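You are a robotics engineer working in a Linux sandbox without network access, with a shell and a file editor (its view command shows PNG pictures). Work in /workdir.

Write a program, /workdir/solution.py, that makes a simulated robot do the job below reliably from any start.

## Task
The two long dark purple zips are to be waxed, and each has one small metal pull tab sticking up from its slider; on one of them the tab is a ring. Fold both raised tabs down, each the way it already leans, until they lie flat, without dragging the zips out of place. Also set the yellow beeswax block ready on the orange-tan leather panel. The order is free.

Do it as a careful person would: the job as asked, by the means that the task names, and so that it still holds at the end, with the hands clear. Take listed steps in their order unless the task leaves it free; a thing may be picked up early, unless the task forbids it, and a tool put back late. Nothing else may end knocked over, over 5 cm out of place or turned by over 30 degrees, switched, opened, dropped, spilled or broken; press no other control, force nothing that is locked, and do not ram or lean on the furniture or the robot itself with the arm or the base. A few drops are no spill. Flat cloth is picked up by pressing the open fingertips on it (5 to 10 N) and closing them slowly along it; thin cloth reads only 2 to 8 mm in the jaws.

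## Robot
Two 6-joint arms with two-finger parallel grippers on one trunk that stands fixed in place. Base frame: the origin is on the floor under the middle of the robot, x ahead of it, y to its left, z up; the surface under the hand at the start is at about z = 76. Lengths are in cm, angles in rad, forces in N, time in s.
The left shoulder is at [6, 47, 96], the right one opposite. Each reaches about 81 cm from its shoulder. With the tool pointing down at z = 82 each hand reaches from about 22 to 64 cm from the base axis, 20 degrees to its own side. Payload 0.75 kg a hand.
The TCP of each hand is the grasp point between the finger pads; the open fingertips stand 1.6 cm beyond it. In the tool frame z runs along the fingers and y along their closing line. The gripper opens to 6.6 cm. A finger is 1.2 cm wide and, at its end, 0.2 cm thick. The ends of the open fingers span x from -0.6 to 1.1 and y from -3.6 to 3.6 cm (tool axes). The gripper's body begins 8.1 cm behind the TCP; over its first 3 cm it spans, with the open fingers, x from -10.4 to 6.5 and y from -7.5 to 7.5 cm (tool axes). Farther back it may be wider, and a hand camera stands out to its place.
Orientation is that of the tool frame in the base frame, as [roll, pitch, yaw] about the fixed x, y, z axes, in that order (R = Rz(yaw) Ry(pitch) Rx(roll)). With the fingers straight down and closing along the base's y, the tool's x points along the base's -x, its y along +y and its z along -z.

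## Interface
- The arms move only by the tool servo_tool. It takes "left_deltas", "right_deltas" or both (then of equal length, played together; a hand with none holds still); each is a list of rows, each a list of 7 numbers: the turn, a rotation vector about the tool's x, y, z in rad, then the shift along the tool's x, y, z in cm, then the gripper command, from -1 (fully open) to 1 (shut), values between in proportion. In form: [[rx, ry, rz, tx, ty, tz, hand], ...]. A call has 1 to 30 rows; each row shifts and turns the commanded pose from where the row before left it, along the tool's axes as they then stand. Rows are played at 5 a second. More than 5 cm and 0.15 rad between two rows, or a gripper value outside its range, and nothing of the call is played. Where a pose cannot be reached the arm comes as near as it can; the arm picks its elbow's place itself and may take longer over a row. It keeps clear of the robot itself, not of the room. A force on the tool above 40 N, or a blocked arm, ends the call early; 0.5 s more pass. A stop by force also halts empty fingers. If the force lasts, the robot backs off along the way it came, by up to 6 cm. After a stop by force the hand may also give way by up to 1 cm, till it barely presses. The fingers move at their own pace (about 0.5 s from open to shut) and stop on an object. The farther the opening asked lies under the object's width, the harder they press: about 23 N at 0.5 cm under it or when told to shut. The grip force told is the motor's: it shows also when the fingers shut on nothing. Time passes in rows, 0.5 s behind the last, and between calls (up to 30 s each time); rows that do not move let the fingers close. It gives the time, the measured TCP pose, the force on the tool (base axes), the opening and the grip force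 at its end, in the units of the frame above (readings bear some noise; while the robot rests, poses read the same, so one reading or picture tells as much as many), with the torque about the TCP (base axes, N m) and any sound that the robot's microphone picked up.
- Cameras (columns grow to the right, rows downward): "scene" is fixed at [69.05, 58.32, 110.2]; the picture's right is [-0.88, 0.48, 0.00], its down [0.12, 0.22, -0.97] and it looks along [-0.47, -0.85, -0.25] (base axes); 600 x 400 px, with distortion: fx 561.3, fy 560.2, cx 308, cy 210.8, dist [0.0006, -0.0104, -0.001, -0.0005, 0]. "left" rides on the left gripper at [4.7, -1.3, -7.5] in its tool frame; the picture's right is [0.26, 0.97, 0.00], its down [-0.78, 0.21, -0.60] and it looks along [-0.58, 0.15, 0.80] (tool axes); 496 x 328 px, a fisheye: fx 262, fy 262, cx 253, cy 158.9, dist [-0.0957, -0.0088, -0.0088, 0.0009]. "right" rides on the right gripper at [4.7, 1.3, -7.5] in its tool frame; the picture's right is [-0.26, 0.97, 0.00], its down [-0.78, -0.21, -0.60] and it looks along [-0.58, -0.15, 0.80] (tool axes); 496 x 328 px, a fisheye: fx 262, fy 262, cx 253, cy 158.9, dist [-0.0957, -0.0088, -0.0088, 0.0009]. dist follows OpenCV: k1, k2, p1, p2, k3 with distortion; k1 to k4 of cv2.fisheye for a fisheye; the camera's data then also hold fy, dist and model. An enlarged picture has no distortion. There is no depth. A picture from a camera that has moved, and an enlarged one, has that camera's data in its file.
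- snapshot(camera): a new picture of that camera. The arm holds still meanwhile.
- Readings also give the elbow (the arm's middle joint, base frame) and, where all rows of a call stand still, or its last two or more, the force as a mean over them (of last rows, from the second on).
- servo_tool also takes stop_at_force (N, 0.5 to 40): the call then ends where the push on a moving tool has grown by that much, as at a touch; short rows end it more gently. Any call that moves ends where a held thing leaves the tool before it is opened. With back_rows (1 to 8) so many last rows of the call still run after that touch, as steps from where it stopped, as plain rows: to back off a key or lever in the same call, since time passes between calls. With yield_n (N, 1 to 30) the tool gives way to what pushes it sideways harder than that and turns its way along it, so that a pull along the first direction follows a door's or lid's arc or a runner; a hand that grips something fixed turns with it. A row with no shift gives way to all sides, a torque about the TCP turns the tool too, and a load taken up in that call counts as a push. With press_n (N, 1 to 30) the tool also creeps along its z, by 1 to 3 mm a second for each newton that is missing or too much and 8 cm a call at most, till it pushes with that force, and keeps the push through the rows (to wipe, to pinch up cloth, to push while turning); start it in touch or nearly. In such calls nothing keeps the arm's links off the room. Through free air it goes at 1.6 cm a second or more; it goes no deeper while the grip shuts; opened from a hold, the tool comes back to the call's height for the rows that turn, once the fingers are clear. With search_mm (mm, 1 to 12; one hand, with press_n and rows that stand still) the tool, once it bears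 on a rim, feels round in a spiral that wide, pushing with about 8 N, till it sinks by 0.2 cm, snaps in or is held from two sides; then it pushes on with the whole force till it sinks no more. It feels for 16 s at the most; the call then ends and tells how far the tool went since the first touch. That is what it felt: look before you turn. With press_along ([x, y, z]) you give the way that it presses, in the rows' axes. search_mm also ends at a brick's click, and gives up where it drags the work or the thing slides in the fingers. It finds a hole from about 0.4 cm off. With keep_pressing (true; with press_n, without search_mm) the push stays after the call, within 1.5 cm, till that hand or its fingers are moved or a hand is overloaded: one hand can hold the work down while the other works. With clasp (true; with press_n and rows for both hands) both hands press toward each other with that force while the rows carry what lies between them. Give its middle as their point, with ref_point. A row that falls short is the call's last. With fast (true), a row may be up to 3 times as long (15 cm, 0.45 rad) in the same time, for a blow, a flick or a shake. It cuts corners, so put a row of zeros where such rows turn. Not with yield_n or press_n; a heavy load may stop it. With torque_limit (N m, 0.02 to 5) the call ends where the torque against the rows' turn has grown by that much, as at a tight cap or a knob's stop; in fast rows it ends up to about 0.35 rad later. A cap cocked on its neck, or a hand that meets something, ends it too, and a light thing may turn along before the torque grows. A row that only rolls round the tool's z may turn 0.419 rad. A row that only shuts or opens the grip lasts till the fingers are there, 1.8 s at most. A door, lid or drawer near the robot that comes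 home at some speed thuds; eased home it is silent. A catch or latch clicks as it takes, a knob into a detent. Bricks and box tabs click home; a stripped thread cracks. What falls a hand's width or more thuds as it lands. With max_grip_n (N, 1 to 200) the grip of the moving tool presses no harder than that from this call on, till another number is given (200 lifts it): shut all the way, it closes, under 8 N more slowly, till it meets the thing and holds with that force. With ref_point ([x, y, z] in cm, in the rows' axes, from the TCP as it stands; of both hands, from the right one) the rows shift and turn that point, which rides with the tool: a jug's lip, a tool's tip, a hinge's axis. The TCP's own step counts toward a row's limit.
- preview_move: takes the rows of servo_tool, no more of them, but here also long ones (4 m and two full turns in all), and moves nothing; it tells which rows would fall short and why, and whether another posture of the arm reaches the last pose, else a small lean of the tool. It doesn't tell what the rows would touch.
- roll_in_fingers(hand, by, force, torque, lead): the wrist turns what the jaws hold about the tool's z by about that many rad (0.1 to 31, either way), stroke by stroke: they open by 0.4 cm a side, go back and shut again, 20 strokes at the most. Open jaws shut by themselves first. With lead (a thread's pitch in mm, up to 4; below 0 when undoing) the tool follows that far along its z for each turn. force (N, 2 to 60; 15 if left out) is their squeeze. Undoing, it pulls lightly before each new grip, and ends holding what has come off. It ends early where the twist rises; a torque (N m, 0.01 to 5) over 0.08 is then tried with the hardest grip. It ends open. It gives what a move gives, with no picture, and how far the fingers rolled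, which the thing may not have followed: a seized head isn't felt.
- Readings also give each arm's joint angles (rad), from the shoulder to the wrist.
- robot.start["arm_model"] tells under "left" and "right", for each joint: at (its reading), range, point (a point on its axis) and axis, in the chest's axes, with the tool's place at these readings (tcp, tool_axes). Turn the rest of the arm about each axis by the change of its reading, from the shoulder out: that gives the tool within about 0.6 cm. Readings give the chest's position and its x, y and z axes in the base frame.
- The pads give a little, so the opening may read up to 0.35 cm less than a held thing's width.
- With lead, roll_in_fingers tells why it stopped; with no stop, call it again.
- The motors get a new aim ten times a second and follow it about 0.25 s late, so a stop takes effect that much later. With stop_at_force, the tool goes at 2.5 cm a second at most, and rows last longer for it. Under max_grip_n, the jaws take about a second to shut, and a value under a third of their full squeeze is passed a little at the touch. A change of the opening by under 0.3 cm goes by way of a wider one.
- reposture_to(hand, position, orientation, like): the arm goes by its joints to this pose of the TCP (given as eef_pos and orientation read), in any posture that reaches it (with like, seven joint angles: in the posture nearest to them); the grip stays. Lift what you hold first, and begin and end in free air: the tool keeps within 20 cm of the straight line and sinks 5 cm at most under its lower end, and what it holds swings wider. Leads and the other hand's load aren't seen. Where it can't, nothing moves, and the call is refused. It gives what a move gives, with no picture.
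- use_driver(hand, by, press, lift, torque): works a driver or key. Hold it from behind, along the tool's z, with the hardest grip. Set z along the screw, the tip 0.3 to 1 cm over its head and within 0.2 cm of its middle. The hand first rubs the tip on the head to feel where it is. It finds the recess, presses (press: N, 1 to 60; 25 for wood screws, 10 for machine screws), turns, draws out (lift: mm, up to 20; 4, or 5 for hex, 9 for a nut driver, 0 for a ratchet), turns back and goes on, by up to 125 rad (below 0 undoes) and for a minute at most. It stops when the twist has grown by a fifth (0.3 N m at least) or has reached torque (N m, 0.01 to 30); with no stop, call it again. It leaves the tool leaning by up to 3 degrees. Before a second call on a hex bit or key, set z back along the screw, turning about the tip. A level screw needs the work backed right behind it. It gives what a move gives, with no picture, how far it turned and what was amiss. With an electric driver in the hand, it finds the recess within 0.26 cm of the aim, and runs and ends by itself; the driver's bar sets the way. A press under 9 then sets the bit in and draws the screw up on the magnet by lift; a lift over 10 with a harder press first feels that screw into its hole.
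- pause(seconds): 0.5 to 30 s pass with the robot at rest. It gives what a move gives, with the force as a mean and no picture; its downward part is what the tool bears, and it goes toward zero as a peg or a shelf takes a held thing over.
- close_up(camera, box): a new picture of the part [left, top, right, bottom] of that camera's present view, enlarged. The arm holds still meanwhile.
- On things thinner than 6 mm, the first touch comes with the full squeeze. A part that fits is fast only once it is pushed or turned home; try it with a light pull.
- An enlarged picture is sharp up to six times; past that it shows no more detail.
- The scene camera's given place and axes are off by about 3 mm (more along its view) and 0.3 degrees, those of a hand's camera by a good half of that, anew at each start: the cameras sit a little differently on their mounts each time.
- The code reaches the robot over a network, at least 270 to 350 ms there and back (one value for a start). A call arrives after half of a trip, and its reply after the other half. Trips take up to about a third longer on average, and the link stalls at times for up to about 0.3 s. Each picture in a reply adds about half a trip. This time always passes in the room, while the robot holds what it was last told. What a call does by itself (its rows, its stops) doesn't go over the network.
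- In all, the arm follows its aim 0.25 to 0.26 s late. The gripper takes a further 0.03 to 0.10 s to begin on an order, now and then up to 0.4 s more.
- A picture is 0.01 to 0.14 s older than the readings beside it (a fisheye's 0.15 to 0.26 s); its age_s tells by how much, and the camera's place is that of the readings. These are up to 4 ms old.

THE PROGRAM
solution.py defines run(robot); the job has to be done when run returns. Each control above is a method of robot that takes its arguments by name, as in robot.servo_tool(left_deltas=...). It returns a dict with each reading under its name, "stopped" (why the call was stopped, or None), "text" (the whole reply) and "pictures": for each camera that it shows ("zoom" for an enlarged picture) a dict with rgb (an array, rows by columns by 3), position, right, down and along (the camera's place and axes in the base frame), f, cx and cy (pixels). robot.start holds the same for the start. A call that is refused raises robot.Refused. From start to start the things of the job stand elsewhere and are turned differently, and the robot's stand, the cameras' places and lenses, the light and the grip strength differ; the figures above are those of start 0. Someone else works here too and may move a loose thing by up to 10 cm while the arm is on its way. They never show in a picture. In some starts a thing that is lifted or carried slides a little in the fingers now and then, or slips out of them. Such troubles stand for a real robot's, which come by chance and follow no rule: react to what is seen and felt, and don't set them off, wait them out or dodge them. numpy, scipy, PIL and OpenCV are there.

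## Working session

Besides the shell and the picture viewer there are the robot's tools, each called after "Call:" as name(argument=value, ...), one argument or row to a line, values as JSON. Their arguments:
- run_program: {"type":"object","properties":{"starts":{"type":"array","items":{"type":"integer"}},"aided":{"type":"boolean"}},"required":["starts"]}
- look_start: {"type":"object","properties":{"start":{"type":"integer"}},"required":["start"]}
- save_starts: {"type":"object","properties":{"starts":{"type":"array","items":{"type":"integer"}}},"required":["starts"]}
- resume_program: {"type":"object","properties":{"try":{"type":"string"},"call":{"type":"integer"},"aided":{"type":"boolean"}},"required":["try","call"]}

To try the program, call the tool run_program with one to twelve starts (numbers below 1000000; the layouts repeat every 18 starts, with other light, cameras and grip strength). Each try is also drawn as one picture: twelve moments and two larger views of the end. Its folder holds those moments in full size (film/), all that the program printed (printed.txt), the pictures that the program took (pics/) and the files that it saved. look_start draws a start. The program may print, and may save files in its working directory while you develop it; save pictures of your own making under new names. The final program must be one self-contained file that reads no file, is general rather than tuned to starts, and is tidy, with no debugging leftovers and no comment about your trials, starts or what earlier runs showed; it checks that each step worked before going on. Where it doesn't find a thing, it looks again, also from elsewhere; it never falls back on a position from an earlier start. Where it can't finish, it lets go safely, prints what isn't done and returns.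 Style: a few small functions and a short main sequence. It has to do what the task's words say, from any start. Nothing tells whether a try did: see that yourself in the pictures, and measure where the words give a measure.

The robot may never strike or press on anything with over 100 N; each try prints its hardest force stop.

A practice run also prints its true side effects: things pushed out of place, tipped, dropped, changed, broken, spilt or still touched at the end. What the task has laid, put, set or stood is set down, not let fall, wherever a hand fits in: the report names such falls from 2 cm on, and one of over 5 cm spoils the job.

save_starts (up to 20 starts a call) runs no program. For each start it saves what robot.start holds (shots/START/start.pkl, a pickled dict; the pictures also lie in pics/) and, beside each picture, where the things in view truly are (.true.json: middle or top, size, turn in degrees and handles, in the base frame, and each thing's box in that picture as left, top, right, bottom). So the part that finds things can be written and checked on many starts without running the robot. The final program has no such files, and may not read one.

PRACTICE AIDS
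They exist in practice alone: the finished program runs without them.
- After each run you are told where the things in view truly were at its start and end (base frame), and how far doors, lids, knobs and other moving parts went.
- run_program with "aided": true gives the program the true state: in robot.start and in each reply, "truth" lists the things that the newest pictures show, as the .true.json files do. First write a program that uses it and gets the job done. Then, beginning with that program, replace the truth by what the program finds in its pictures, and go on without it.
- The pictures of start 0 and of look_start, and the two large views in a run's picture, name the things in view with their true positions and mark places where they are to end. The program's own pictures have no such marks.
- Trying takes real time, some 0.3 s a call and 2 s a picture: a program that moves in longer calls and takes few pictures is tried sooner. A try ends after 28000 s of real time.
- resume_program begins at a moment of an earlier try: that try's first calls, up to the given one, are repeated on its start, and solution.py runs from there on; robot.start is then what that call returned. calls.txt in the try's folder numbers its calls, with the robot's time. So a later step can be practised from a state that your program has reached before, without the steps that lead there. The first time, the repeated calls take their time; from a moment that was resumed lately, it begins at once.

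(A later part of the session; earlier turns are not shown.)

View /workdir/dev/sheet0.png

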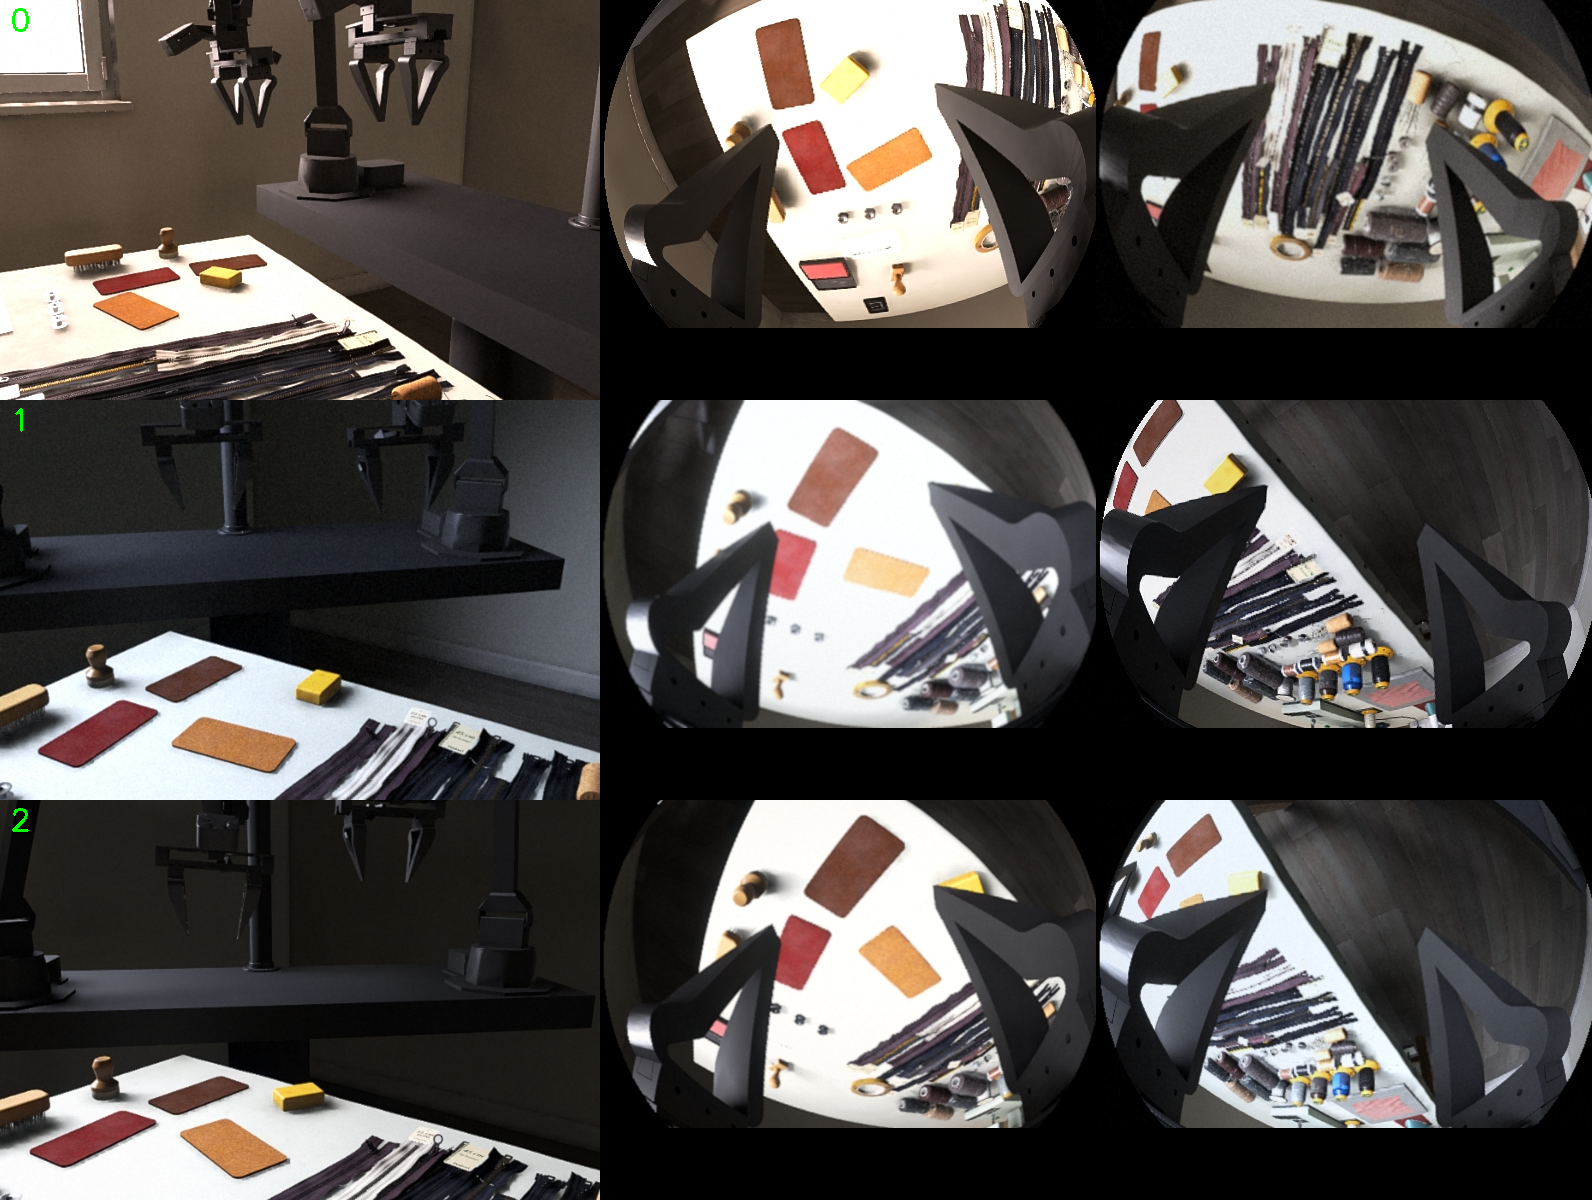

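View /workdir/dev/sheet3.png

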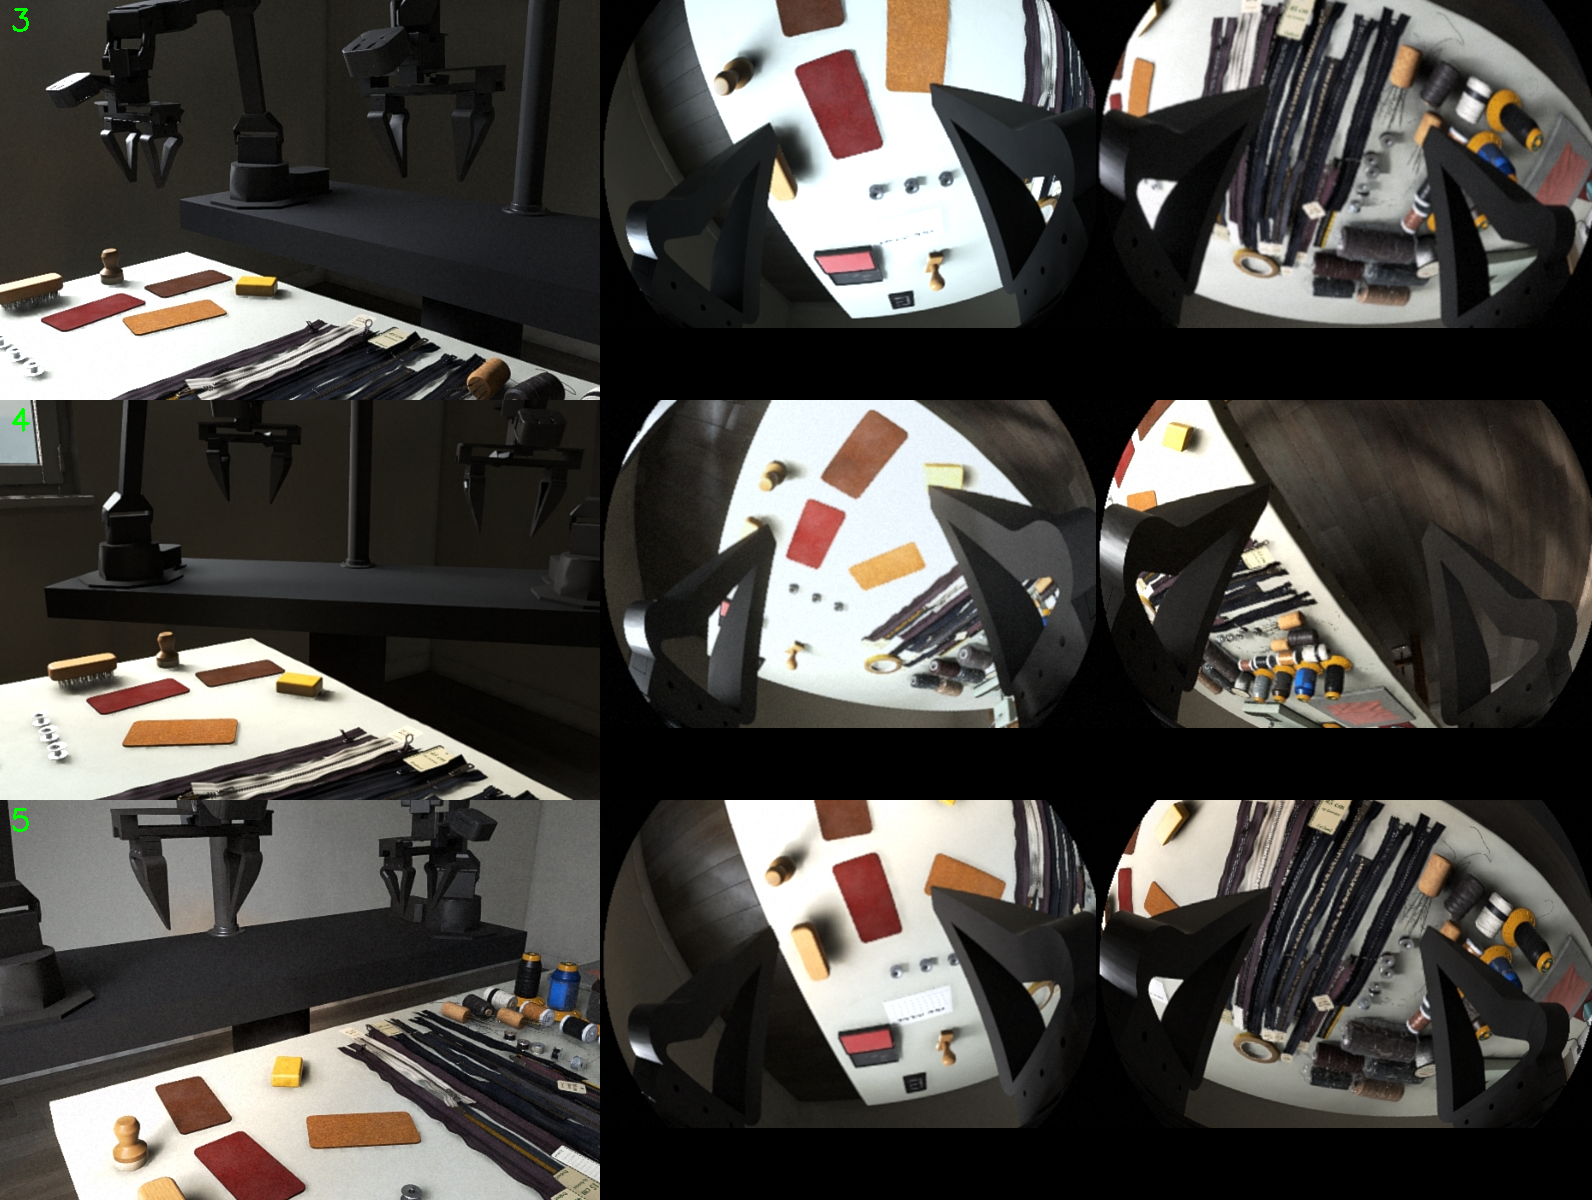

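View /workdir/dev/sheet6.png

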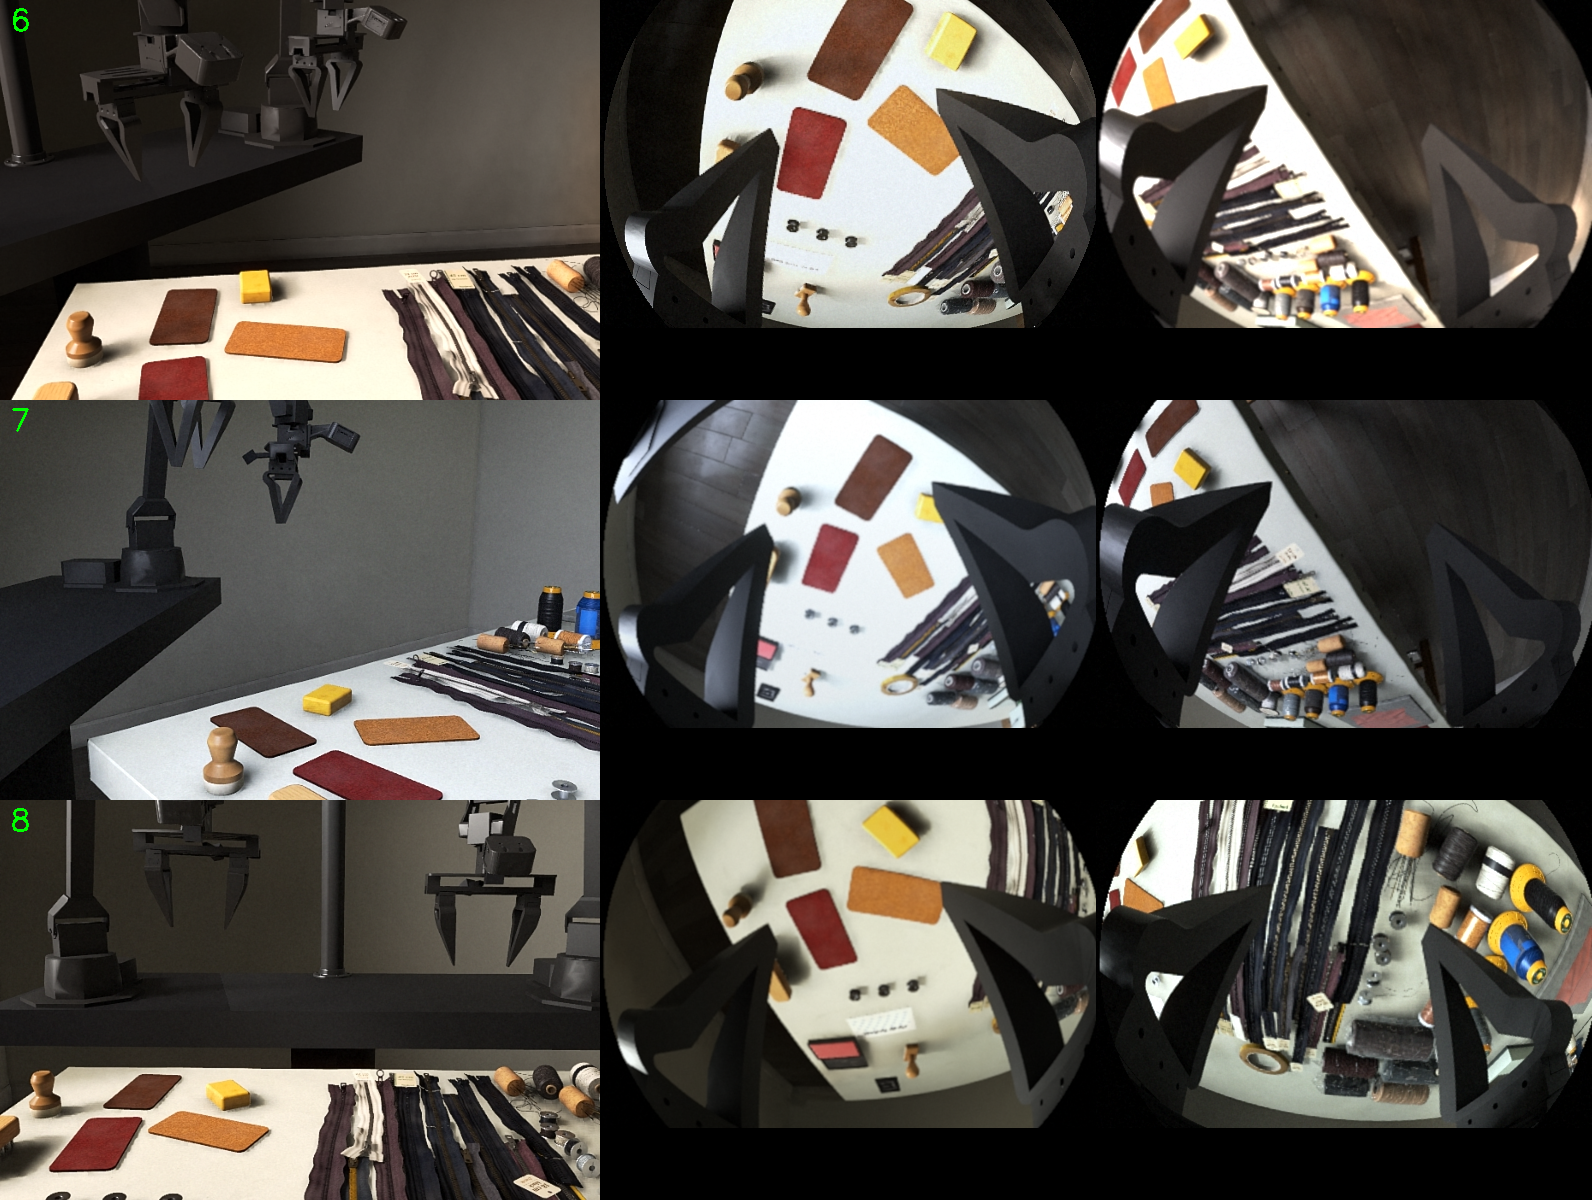

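View /workdir/dev/sheet9.png

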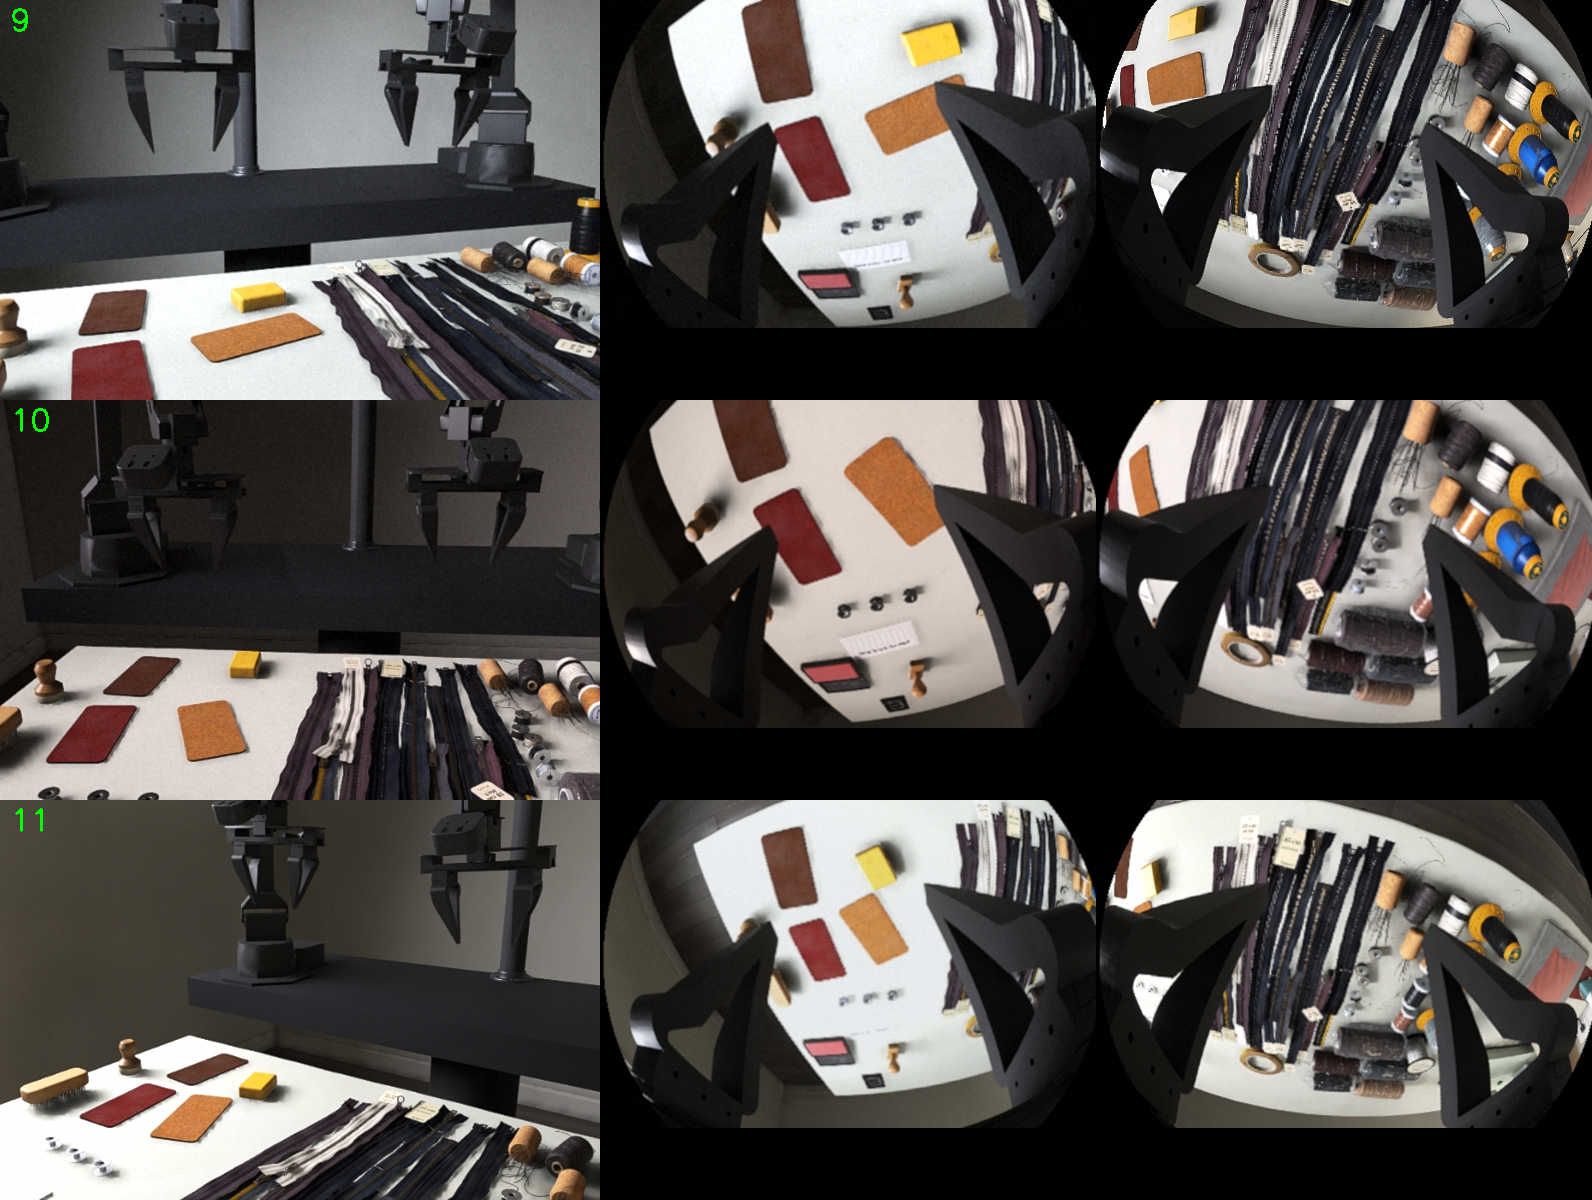

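View /workdir/dev/sheet12.png

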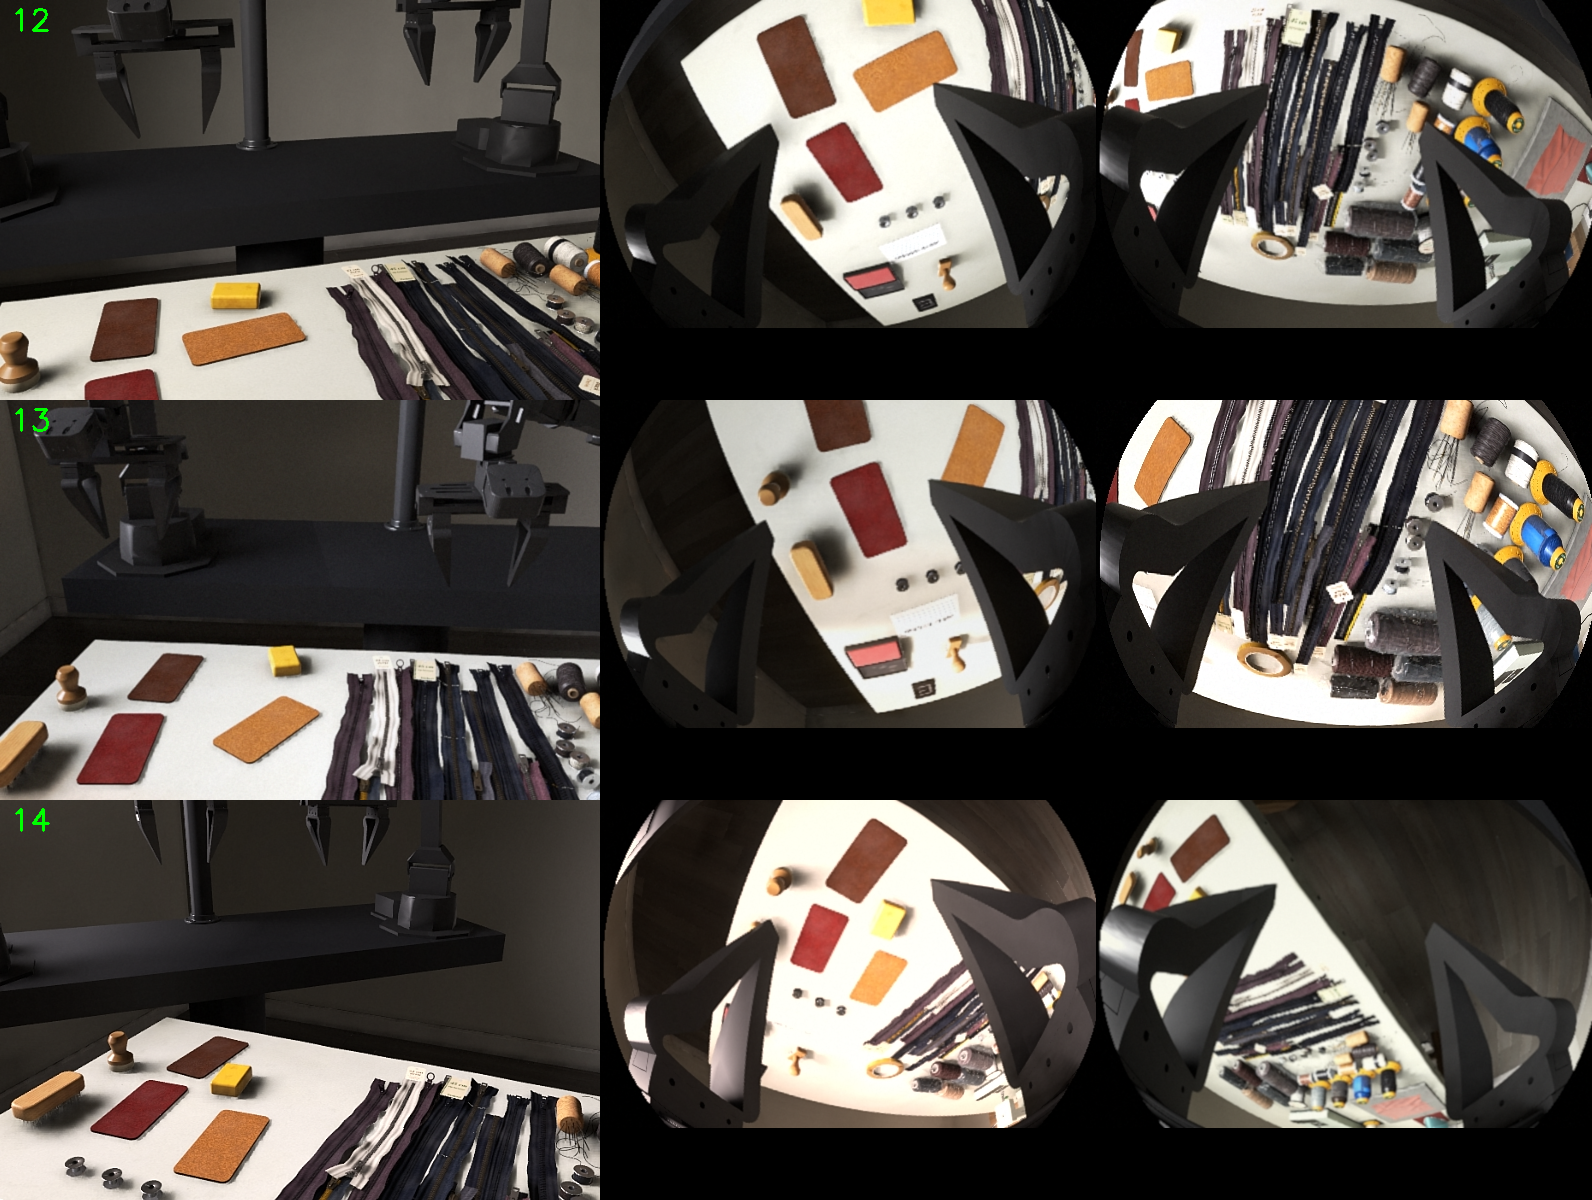

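View /workdir/dev/sheet15.png

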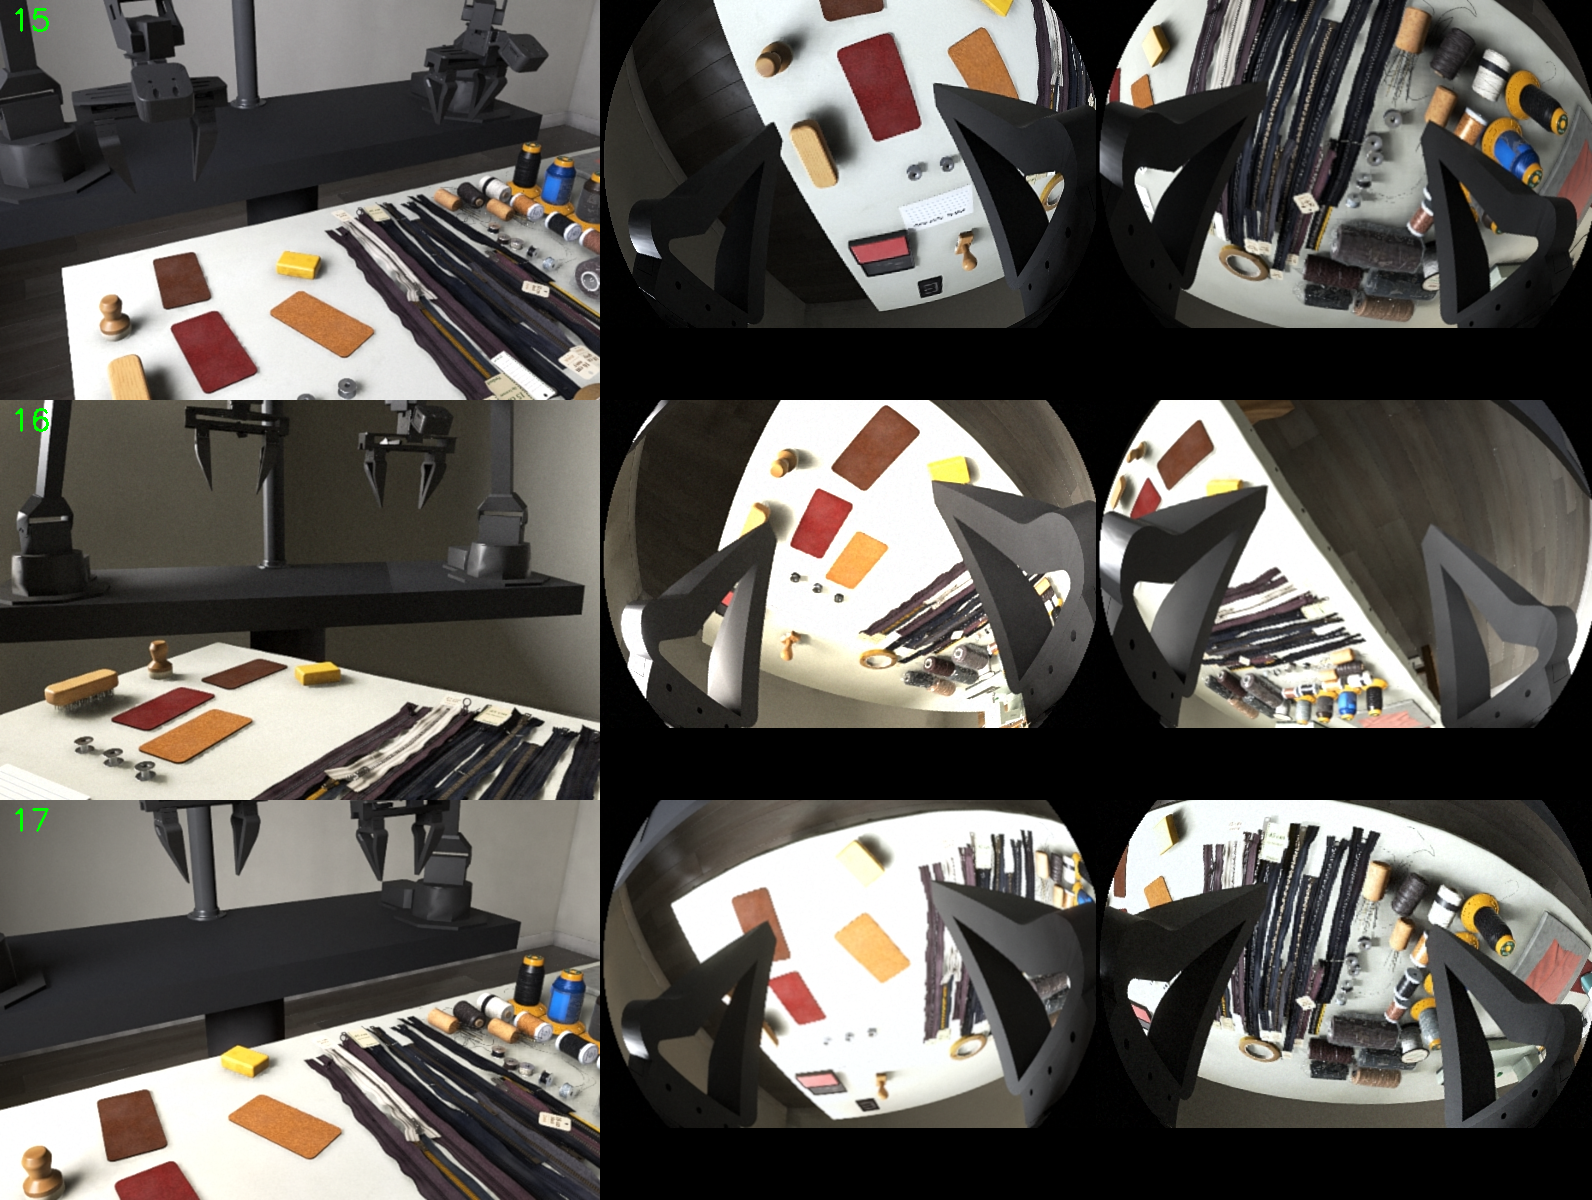

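```bash
cd /workdir; cat > dev/base.py <<'E'
import numpy as np, cv2, pickle
from scipy.spatial.transform import Rotation as Rot
np.set_printoptions(precision=2, suppress=True, linewidth=160)
def unit(v):
    v=np.asarray(v,float); return v/np.linalg.norm(v)
def pose(r,h): return np.array(r[h+'_eef_pos'],float), Rot.from_euler('xyz',r[h+'_orientation']).as_matrix()
def frame(fwd,z=(0,0,-1)):
    z=unit(z); x=-np.array([fwd[0],fwd[1],0.]); x=unit(x-z*(x@z)); return np.column_stack([x,np.cross(z,x),z])
def rows(p0,R0,p1,R1,g,step=3.,turn=.13):
    rv=Rot.from_matrix(R0.T@R1).as_rotvec()
    n=int(max(1,np.ceil(np.linalg.norm(p1-p0)/step),np.ceil(np.linalg.norm(rv)/turn)))
    out=[];R=R0
    for i in range(n):
        out.append([*(rv/n),*(R.T@(p1-p0)/n),g]); R=R@Rot.from_rotvec(rv/n).as_matrix()
    return [[float(v) for v in r] for r in out]
E
cat dev/base.py > solution.py; cat >> solution.py <<'E'
def run(robot):
    st=robot.start
    T=[t for t in st['truth'] if t['name']=='zip pull' and t['now']>30]
    print(T)
    tabs={tuple(t['pivot']):t for t in T}; tabs=list(tabs.values())
    h='right'
    p,R=pose(st,h)
    log=[]
    def go(p1,R1,g=-1,**k):
        nonlocal p,R
        rs=rows(p,R,np.array(p1,float),R1,g)
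        r=robot.servo_tool(**{h+'_deltas':rs},**k)
        p,R=np.array(p1,float),R1
        m,Rm=pose(r,h)
        print('cmd',p,'meas-cmd',m-p,np.degrees(Rot.from_matrix(Rm@R.T).as_rotvec()),r[h+'_force'],r['stopped'],list(r['pictures']),r['t'])
        log.append(r); return r
    pl,Rl=pose(st,'left')
    r=robot.servo_tool(left_deltas=rows(pl,Rl,np.array([30,28,105.]),Rl,-1)); print(r['text'])
    c=np.mean([t['pivot'] for t in tabs],0)
    r=go(c+[0,0,14],frame([1,0])); print(r['text'])
    for i in range(2): go(p,R)
    go(c+[0,0,8],frame([1,0]))
    log.append(robot.close_up(camera=h,box=[130,0,380,165]))
    go(c+[-3,0,8],frame([1,0]))
    go(c+[-3,0,6],frame([0,1]))
    go(c+[0,-3,5],frame([0,1]))
    z=robot.close_up(camera=h,box=[130,0,380,165]); log.append(z); print(z['text'],{k:v for k,v in z['pictures']['zoom'].items() if k!='rgb'},z['pictures']['zoom']['rgb'].shape)
    go(p,R,1);go(p,R,1)
    log.append(robot.snapshot(camera=h))
    pickle.dump(log,open('log.pkl','wb'))
E
```

```text
(no output)
```

Call:
run_program(
  starts=[0],
  aided=true,
)

```text
start 0: the program ran to its end; ended at 18 s after 13 calls; force stops 0; side effects: none; picture: runs/002_start0/film.png
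truly, at the start (base frame, cm): zip pull middle [36.9, -4.1, 77.2], turned to 60.0 degrees (shut 0.0, open 165.0); zip pull middle [32.0, 1.3, 77.3], turned to 60.0 degrees (shut 0.0, open 165.0); beeswax block middle [40.1, -23.9, 77.0], turned -55.0 degrees; stiff leather panel middle [54.8, -19.9, 76.1], turned -159.0 degrees; stiff leather panel middle [36.0, -31.5, 76.1], turned -94.0 degrees; zip pull middle [30.5, 8.3, 76.7], turned to -0.0 degrees (shut 0.0, open 165.0); zip pull middle [29.8, 3.3, 76.5], turned to -0.0 degrees (shut 0.0, open 165.0); zip slider middle [31.8, 8.2, 76.4], slid to 0.0 (shut 0.0, open 31.7); zip tape middle [32.1, 8.3, 76.4], turned to 0.9 degrees (shut 0.0, open 100.0); zip pull middle [35.0, 4.8, 76.5], turned to -0.0 degrees (shut 0.0, open 165.0); zip tape middle [34.4, 4.8, 76.3], turned to 0.4 degrees (shut 0.0, open 100.0); zip slider middle [32.6, 1.3, 76.2], slid to -0.0 (shut 0.0, open 36.4); zip tape middle [33.3, 3.1, 76.1], turned to -0.0 degrees (shut 0.0, open 100.0); zip pull middle [31.2, 12.9, 76.5], turned to -0.0 degrees (shut 0.0, open 165.0); zip tape middle [34.0, 1.5, 76.3], turned to -0.0 degrees (shut 0.0, open 100.0); zip slider middle [35.9, 4.7, 76.2], slid to 0.0 (shut 0.0, open 38.2)
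truly, at the end (base frame, cm): zip pull middle [36.9, -4.1, 77.2], turned to 60.0 degrees (shut 0.0, open 165.0); zip pull middle [32.0, 1.3, 77.3], turned to 60.0 degrees (shut 0.0, open 165.0); beeswax block middle [40.1, -23.9, 77.0], turned -55.0 degrees; stiff leather panel middle [54.8, -19.9, 76.1], turned -159.0 degrees; zip tape middle [35.9, -4.1, 76.2], turned to 0.0 degrees (shut 0.0, open 100.0); zip slider middle [36.2, -4.1, 76.2], slid to 0.0 (shut 0.0, open 31.2); zip tape middle [33.6, -0.9, 76.4], turned to 0.0 degrees (shut 0.0, open 100.0); zip tape middle [34.0, 1.5, 76.3], turned to -0.0 degrees (shut 0.0, open 100.0); zip slider middle [32.6, 1.3, 76.2], slid to -0.0 (shut 0.0, open 36.4); zip tape middle [40.4, -1.1, 76.3], turned to -0.0 degrees (shut 0.0, open 100.0); zip tape middle [41.9, -4.4, 76.1], turned to 0.0 degrees (shut 0.0, open 100.0); zip tape middle [33.3, 3.1, 76.1], turned to -0.0 degrees (shut 0.0, open 100.0); zip tape middle [40.1, 1.1, 76.2], turned to 0.0 degrees (shut 0.0, open 100.0); zip slider middle [31.3, 3.2, 76.2], slid to 0.0 (shut 0.0, open 40.3); zip tape middle [39.0, 2.7, 76.1], turned to 0.1 degrees (shut 0.0, open 100.0); zip pull middle [29.8, 3.3, 76.5], turned to -0.0 degrees (shut 0.0, open 165.0)
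truly, parts that move: zip pull turns from 0 (shut) to 165 (open) degrees: 60 at the start, 60 to 60 on the way, 60 at the end; zip pull turns from 0 (shut) to 165 (open) degrees: 60 at the start, 60 to 60 on the way, 60 at the end; zip pull turns from 0 (shut) to 165 (open) degrees: -0 at the start, -0 to -0 on the way, -0 at the end; zip pull turns from 0 (shut) to 165 (open) degrees: -0 at the start, -0 to -0 on the way, -0 at the end; zip slider slides from 0 (shut) to 317 (open) mm: 0 at the start, 0 to 0 on the way, 0 at the end; zip tape turns from 0 (shut) to 100 (open) degrees: 0.9 at the start, 0.9 to 0.9 on the way, 0.9 at the end; zip pull turns from 0 (shut) to 165 (open) degrees: -0 at the start, -0 to -0 on the way, -0 at the end; zip tape turns from 0 (shut) to 100 (open) degrees: 0.4 at the start, 0.4 to 0.4 on the way, 0.4 at the end
left_finger_force: 0.1
left_joint angles: [0.665, -0.154, 0.0, 1.789, 0.005, 1.527, 0.663]
left_elbow: [7.0, 46.21, 126.6]
right_eef_pos: [35.89, -21.52, 103.16]
right_orientation: [-3.133, -0.004, -3.14]
right_force: [2.4, 0.9, 2.3]
right_torque: [0.01, 0.07, -0.01]
right_opening: 6.6
right_finger_force: 0.1
right_joint angles: [0.709, 0.12, 0.0, 1.515, -0.003, 1.517, 0.705]
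right_elbow: [13.19, -40.79, 125.08]
left joints allow a turn about the tool's z of: [3.665, -2.269]
chest position: [-0.0, -0.02, 96.0]
chest axes: [[1.0, 0.0, 0.0], [0.0, 1.0, 0.0], [0.0, 0.0, 1.0]]
cmd [34.4 -1.4 90.5] meas-cmd [-0.03 -0.18  0.3 ] [-0.21 -0.23  0.09] [-12.0, -20.9, -3.2] None [] 4.7
t: 4.7
left_eef_pos: [30.17, 28.01, 104.58]
left_orientation: [3.133, -0.021, 3.141]
left_force: [9.1, -8.5, 4.5]
left_torque: [0.26, 0.22, 0.02]
left_opening: 6.6
left_finger_force: 0.1
left_joint angles: [0.661, -0.155, 0.0, 1.794, 0.005, 1.525, 0.66]
left_elbow: [7.0, 46.21, 126.6]
right_eef_pos: [34.37, -1.58, 90.8]
right_orientation: [-3.138, 0.004, -3.14]
right_force: [-12.0, -20.9, -3.2]
right_torque: [0.25, -0.21, 0.02]
right_opening: 6.6
right_finger_force: 0.0
right_joint angles: [1.014, 0.7, 0.0, 1.018, -0.003, 1.426, 1.011]
right_elbow: [18.6, -26.7, 115.1]
right joints allow a turn about the tool's z of: [1.92, -4.014]
chest position: [-0.0, -0.02, 96.0]
chest axes: [[1.0, 0.0, 0.0], [0.0, 1.0, 0.0], [0.0, 0.0, 1.0]]
cmd [34.4 -1.4 90.5] meas-cmd [-0.02 -0.03  0.35] [-0.02 -0.29  0.21] [-11.8, -20.5, -3.6] None [] 5.8
cmd [34.4 -1.4 90.5] meas-cmd [-0.02 -0.01  0.35] [-0.02 -0.29  0.21] [-10.7, -19.0, -2.8] None [] 6.8
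cmd [34.4 -1.4 84.5] meas-cmd [0.08 0.18 0.63] [ 0.21 -0.4   0.26] [2.7, 3.5, 5.9] None [] 8.1
cmd [31.4 -1.4 84.5] meas-cmd [ 0.16 -0.31 -1.73] [-1.87  0.8   0.22] [12.6, 22.0, -3.7] None [] 9.6
cmd [31.4 -1.4 82.5] meas-cmd [ 0.12 -0.03 -0.28] [-0.69 -0.2  -0.41] [0.7, 0.1, 0.4] None [] 13.1
cmd [34.4 -4.4 81.5] meas-cmd [-0.45 -0.23 -1.29] [-1.78  0.61 -0.02] [10.9, 19.6, -5.7] None [] 14.3
1.39 times; it has an f, cx and cy of its own {'position': array([32.87, -9.22, 87.96]), 'right': array([-0.97,  0.25,  0.  ]), 'down': array([0.21, 0.79, 0.57]), 'along': array([ 0.14,  0.55, -0.82]), 'f': 364.7, 'cx': 242.3, 'cy': 401.6, 'age_s': 0.152} (496, 496, 3)
cmd [34.4 -4.4 81.5] meas-cmd [-0.4  -0.27 -1.3 ] [-1.6   0.72  0.09] [11.5, 18.4, -4.8] None [] 16.2
cmd [34.4 -4.4 81.5] meas-cmd [-0.4  -0.28 -1.28] [-1.55  0.61  0.09] [11.0, 17.5, -4.3] None [] 17.3
```

```bash
cd /workdir; ls -R runs/002_start0 | head -40; cat runs/002_start0/calls.txt | cut -c1-200; cat runs/002_start0/pics/*zoom*.json; python3 - <<'E'
import cv2,glob,numpy as np
fs=sorted(glob.glob('runs/002_start0/pics/*.png')); print(fs)
ims=[cv2.imread(f) for f in fs if '000_' not in f]
H=max(i.shape[0] for i in ims)
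cv2.imwrite('dev/v.png',np.hstack([cv2.copyMakeBorder(i,0,H-i.shape[0],0,0,0) for i in ims]))
E
```

```text
runs/002_start0:
calls.txt
film
film.png
log.pkl
pics
printed.txt
solution.py

runs/002_start0/film:
00_0s.png
01_0s.png
02_6s.png
03_6s.png
04_6s.png
05_6s.png
06_13s.png
07_13s.png
08_13s.png
09_13s.png
10_18s.png
11_18s.png

runs/002_start0/pics:
000_left.json
000_left.png
000_right.json
000_right.png
000_scene.json
000_scene.png
007_zoom.json
007_zoom.png
012_zoom.json
012_zoom.png
015_right.json
015_right.png
1 2.3 s servo_tool
2 4.7 s servo_tool
3 5.8 s servo_tool
4 6.8 s servo_tool
5 8.1 s servo_tool
6 8.4 s close_up
7 9.6 s servo_tool
8 13.1 s servo_tool
9 14.3 s servo_tool
10 14.7 s close_up
11 16.2 s servo_tool
12 17.3 s servo_tool
13 17.6 s snapshot
{"position": [29.8, -0.1, 92.64], "right": [0.2507, 0.968, 0.0061], "down": [0.7719, -0.2036, 0.6022], "along": [0.5842, -0.1463, -0.7983], "f": 364.7, "cx": 242.3, "cy": 401.6, "age_s": 0.179}{"position": [32.87, -9.22, 87.96], "right": [-0.9671, 0.2545, 0.0018], "down": [0.2102, 0.7946, 0.5696], "along": [0.1435, 0.5512, -0.8219], "f": 364.7, "cx": 242.3, "cy": 401.6, "age_s": 0.152}['runs/002_start0/pics/000_left.png', 'runs/002_start0/pics/000_right.png', 'runs/002_start0/pics/000_scene.png', 'runs/002_start0/pics/007_zoom.png', 'runs/002_start0/pics/012_zoom.png', 'runs/002_start0/pics/015_right.png']
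```

View /workdir/dev/v.png

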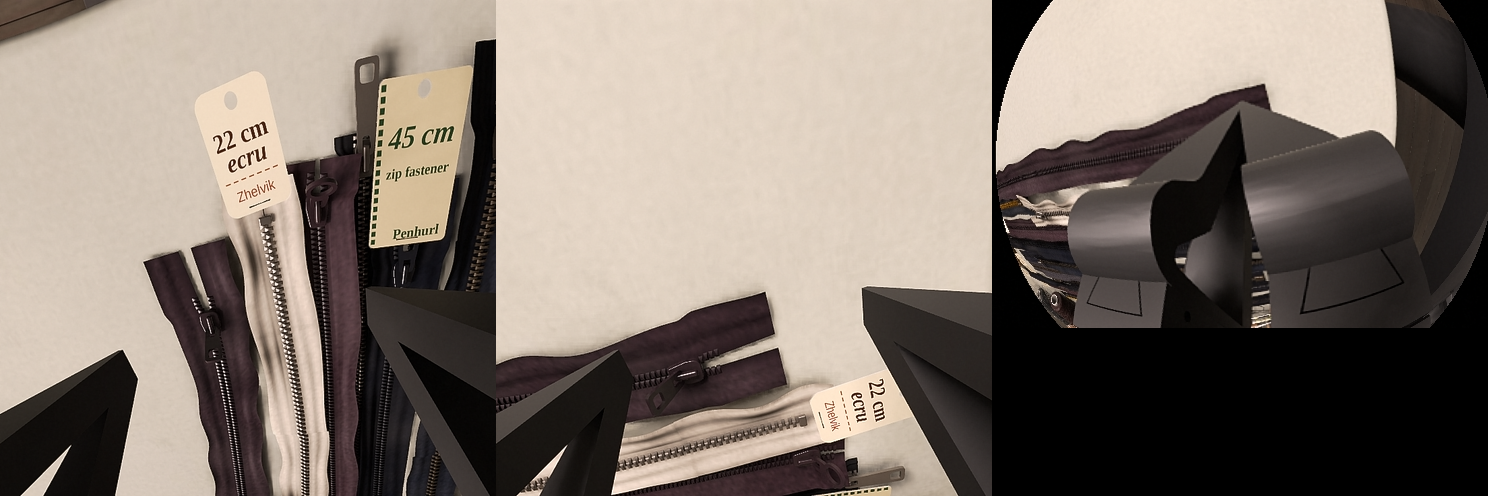

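```bash
cd /workdir; cat >> dev/base.py <<'E'
SH={'left':np.array([6,47,96.]),'right':np.array([6,-47,96.])}
CAM={'left':np.array([4.7,-1.3,-7.5]),'right':np.array([4.7,1.3,-7.5])}
UP=np.array([0,0,1.])
def project(pic,P):
    P=np.asarray(P,float); q=(P-pic['position'])@np.array([pic['right'],pic['down'],pic['along']]).T
    x,y=q[...,0]/q[...,2],q[...,1]/q[...,2]; r=np.hypot(x,y)+1e-9; s=1.
    if pic.get('model')=='fisheye':
        t=np.arctan(r); k=pic['dist']; s=t*(1+k[0]*t**2+k[1]*t**4+k[2]*t**6+k[3]*t**8)/r
    elif pic.get('model')=='radial':
        k=pic['dist']; s=1+k[0]*r**2+k[1]*r**4
    return np.stack([pic['cx']+pic['f']*s*x,pic['cy']+pic.get('fy',pic['f'])*s*y],-1)
def reach_frame(h,p,fwd,off=np.zeros(3),lim=57.5):
    out=unit((p-SH[h])*[1,1,0]); R0=frame(fwd)
    for a in np.radians(np.arange(0,60,1.)):
        R=Rot.from_rotvec(np.cross(out,UP)*a).as_matrix()@R0
        if np.linalg.norm(p-R@off-20*R[:,2]-SH[h])<lim: break
    return R,np.degrees(a)
class Arm:
    def __init__(s,robot,h):
        s.robot,s.h=robot,h; s.p,s.R=pose(robot.start,h); s.g=-1; s.r=robot.start
        c=robot.start['pictures'][h]; s.cam=c; s.cp=s.R.T@(c['position']-s.p); s.cR=s.R.T@np.array([c['right'],c['down'],c['along']]).T
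    def go(s,p,R=None,g=None,step=3.,still=2,**k):
        R=s.R if R is None else R; s.g=s.g if g is None else g; p=np.array(p,float)
        rs=rows(s.p,s.R,p,R,s.g,step)+[[0,0,0,0,0,0,s.g]]*still
        for i in range(0,len(rs),30): s.r=s.robot.servo_tool(**{s.h+'_deltas':rs[i:i+30]},**k)
        s.p,s.R=p,R
        return s.r
    def now(s): return pose(s.r,s.h)
    def camera(s):
        p,R=s.now(); A=R@s.cR
        return dict(s.cam,position=p+R@s.cp,right=A[:,0],down=A[:,1],along=A[:,2])
    def zoom(s,P,half):
        u,v=project(s.camera(),P); u=np.clip(u,half,496-half); v=np.clip(v,half,328-half)
        z=s.robot.close_up(camera=s.h,box=[int(u-half),int(v-half),int(u+half),int(v+half)])
        return dict(z['pictures']['zoom'],truth=z.get('truth'),tcp=s.now(),hand=s.h,q=s.r[s.h+'_joint angles'])
def true_tabs(st):
    T={tuple(t['pivot']):t for t in st['truth'] if t['name']=='zip pull' and t['now']>30}
    T=sorted(T.values(),key=lambda t:t['centre'][2]); 
    b=-np.array(T[0]['axis'])*[1,1,0]; b=unit(b); a=np.cross(b,UP)
    return T,a,b
E
cat dev/base.py > solution.py; cat >> solution.py <<'E'
def run(robot):
    st=robot.start
    T,a,b=true_tabs(st)
    c=np.mean([t['pivot'] for t in T],0); print(c,a,b)
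    arms={h:Arm(robot,h) for h in SH}
    park={'left':[28,34,104],'right':[28,-34,104]}
    for h in arms: arms[h].go(park[h],frame([1,0]))
    log={'T':T,'a':a,'b':b,'scene':st['pictures']['scene']}
    u,v=project(st['pictures']['scene'],c)
    log['scenezoom']=robot.close_up(camera='scene',box=[int(u-60),int(min(v,340)-60),int(u+60),int(min(v,340)+60)])['pictures']['zoom']
    for side in (1,-1):
        h=min(SH,key=lambda h:np.linalg.norm(c-side*b*6-SH[h])-(8 if h=='left' and c[0]>50 else 0))
        A=arms[h]; views=[]
        for az,dist,ht in ((0,7,17),(-35,17,13.5),(0,17,13.5),(35,17,13.5)):
            d=Rot.from_rotvec(UP*np.radians(az)).apply(side*b)
            cam=c-d*dist; cam[2]=76+ht
            R,tilt=reach_frame(h,cam,d,CAM[h])
            p=cam-R@CAM[h]
            low=min((p+R@[0,y,1.6])[2] for y in(-3.6,3.6)); p[2]+=max(0,80-low)
            if not views: A.go([*p[:2],98],R)
            r=A.go(p,R); print(side,h,az,'tilt',tilt,p,A.now()[0]-p,r['stopped'],r[h+'_joint angles'])
            views.append(A.zoom(c,85))
        A.go([*p[:2],98]); A.go(park[h],frame([1,0]))
        log[side]=views
    pickle.dump(log,open('log.pkl','wb'))
E
```

```text
(no output)
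```

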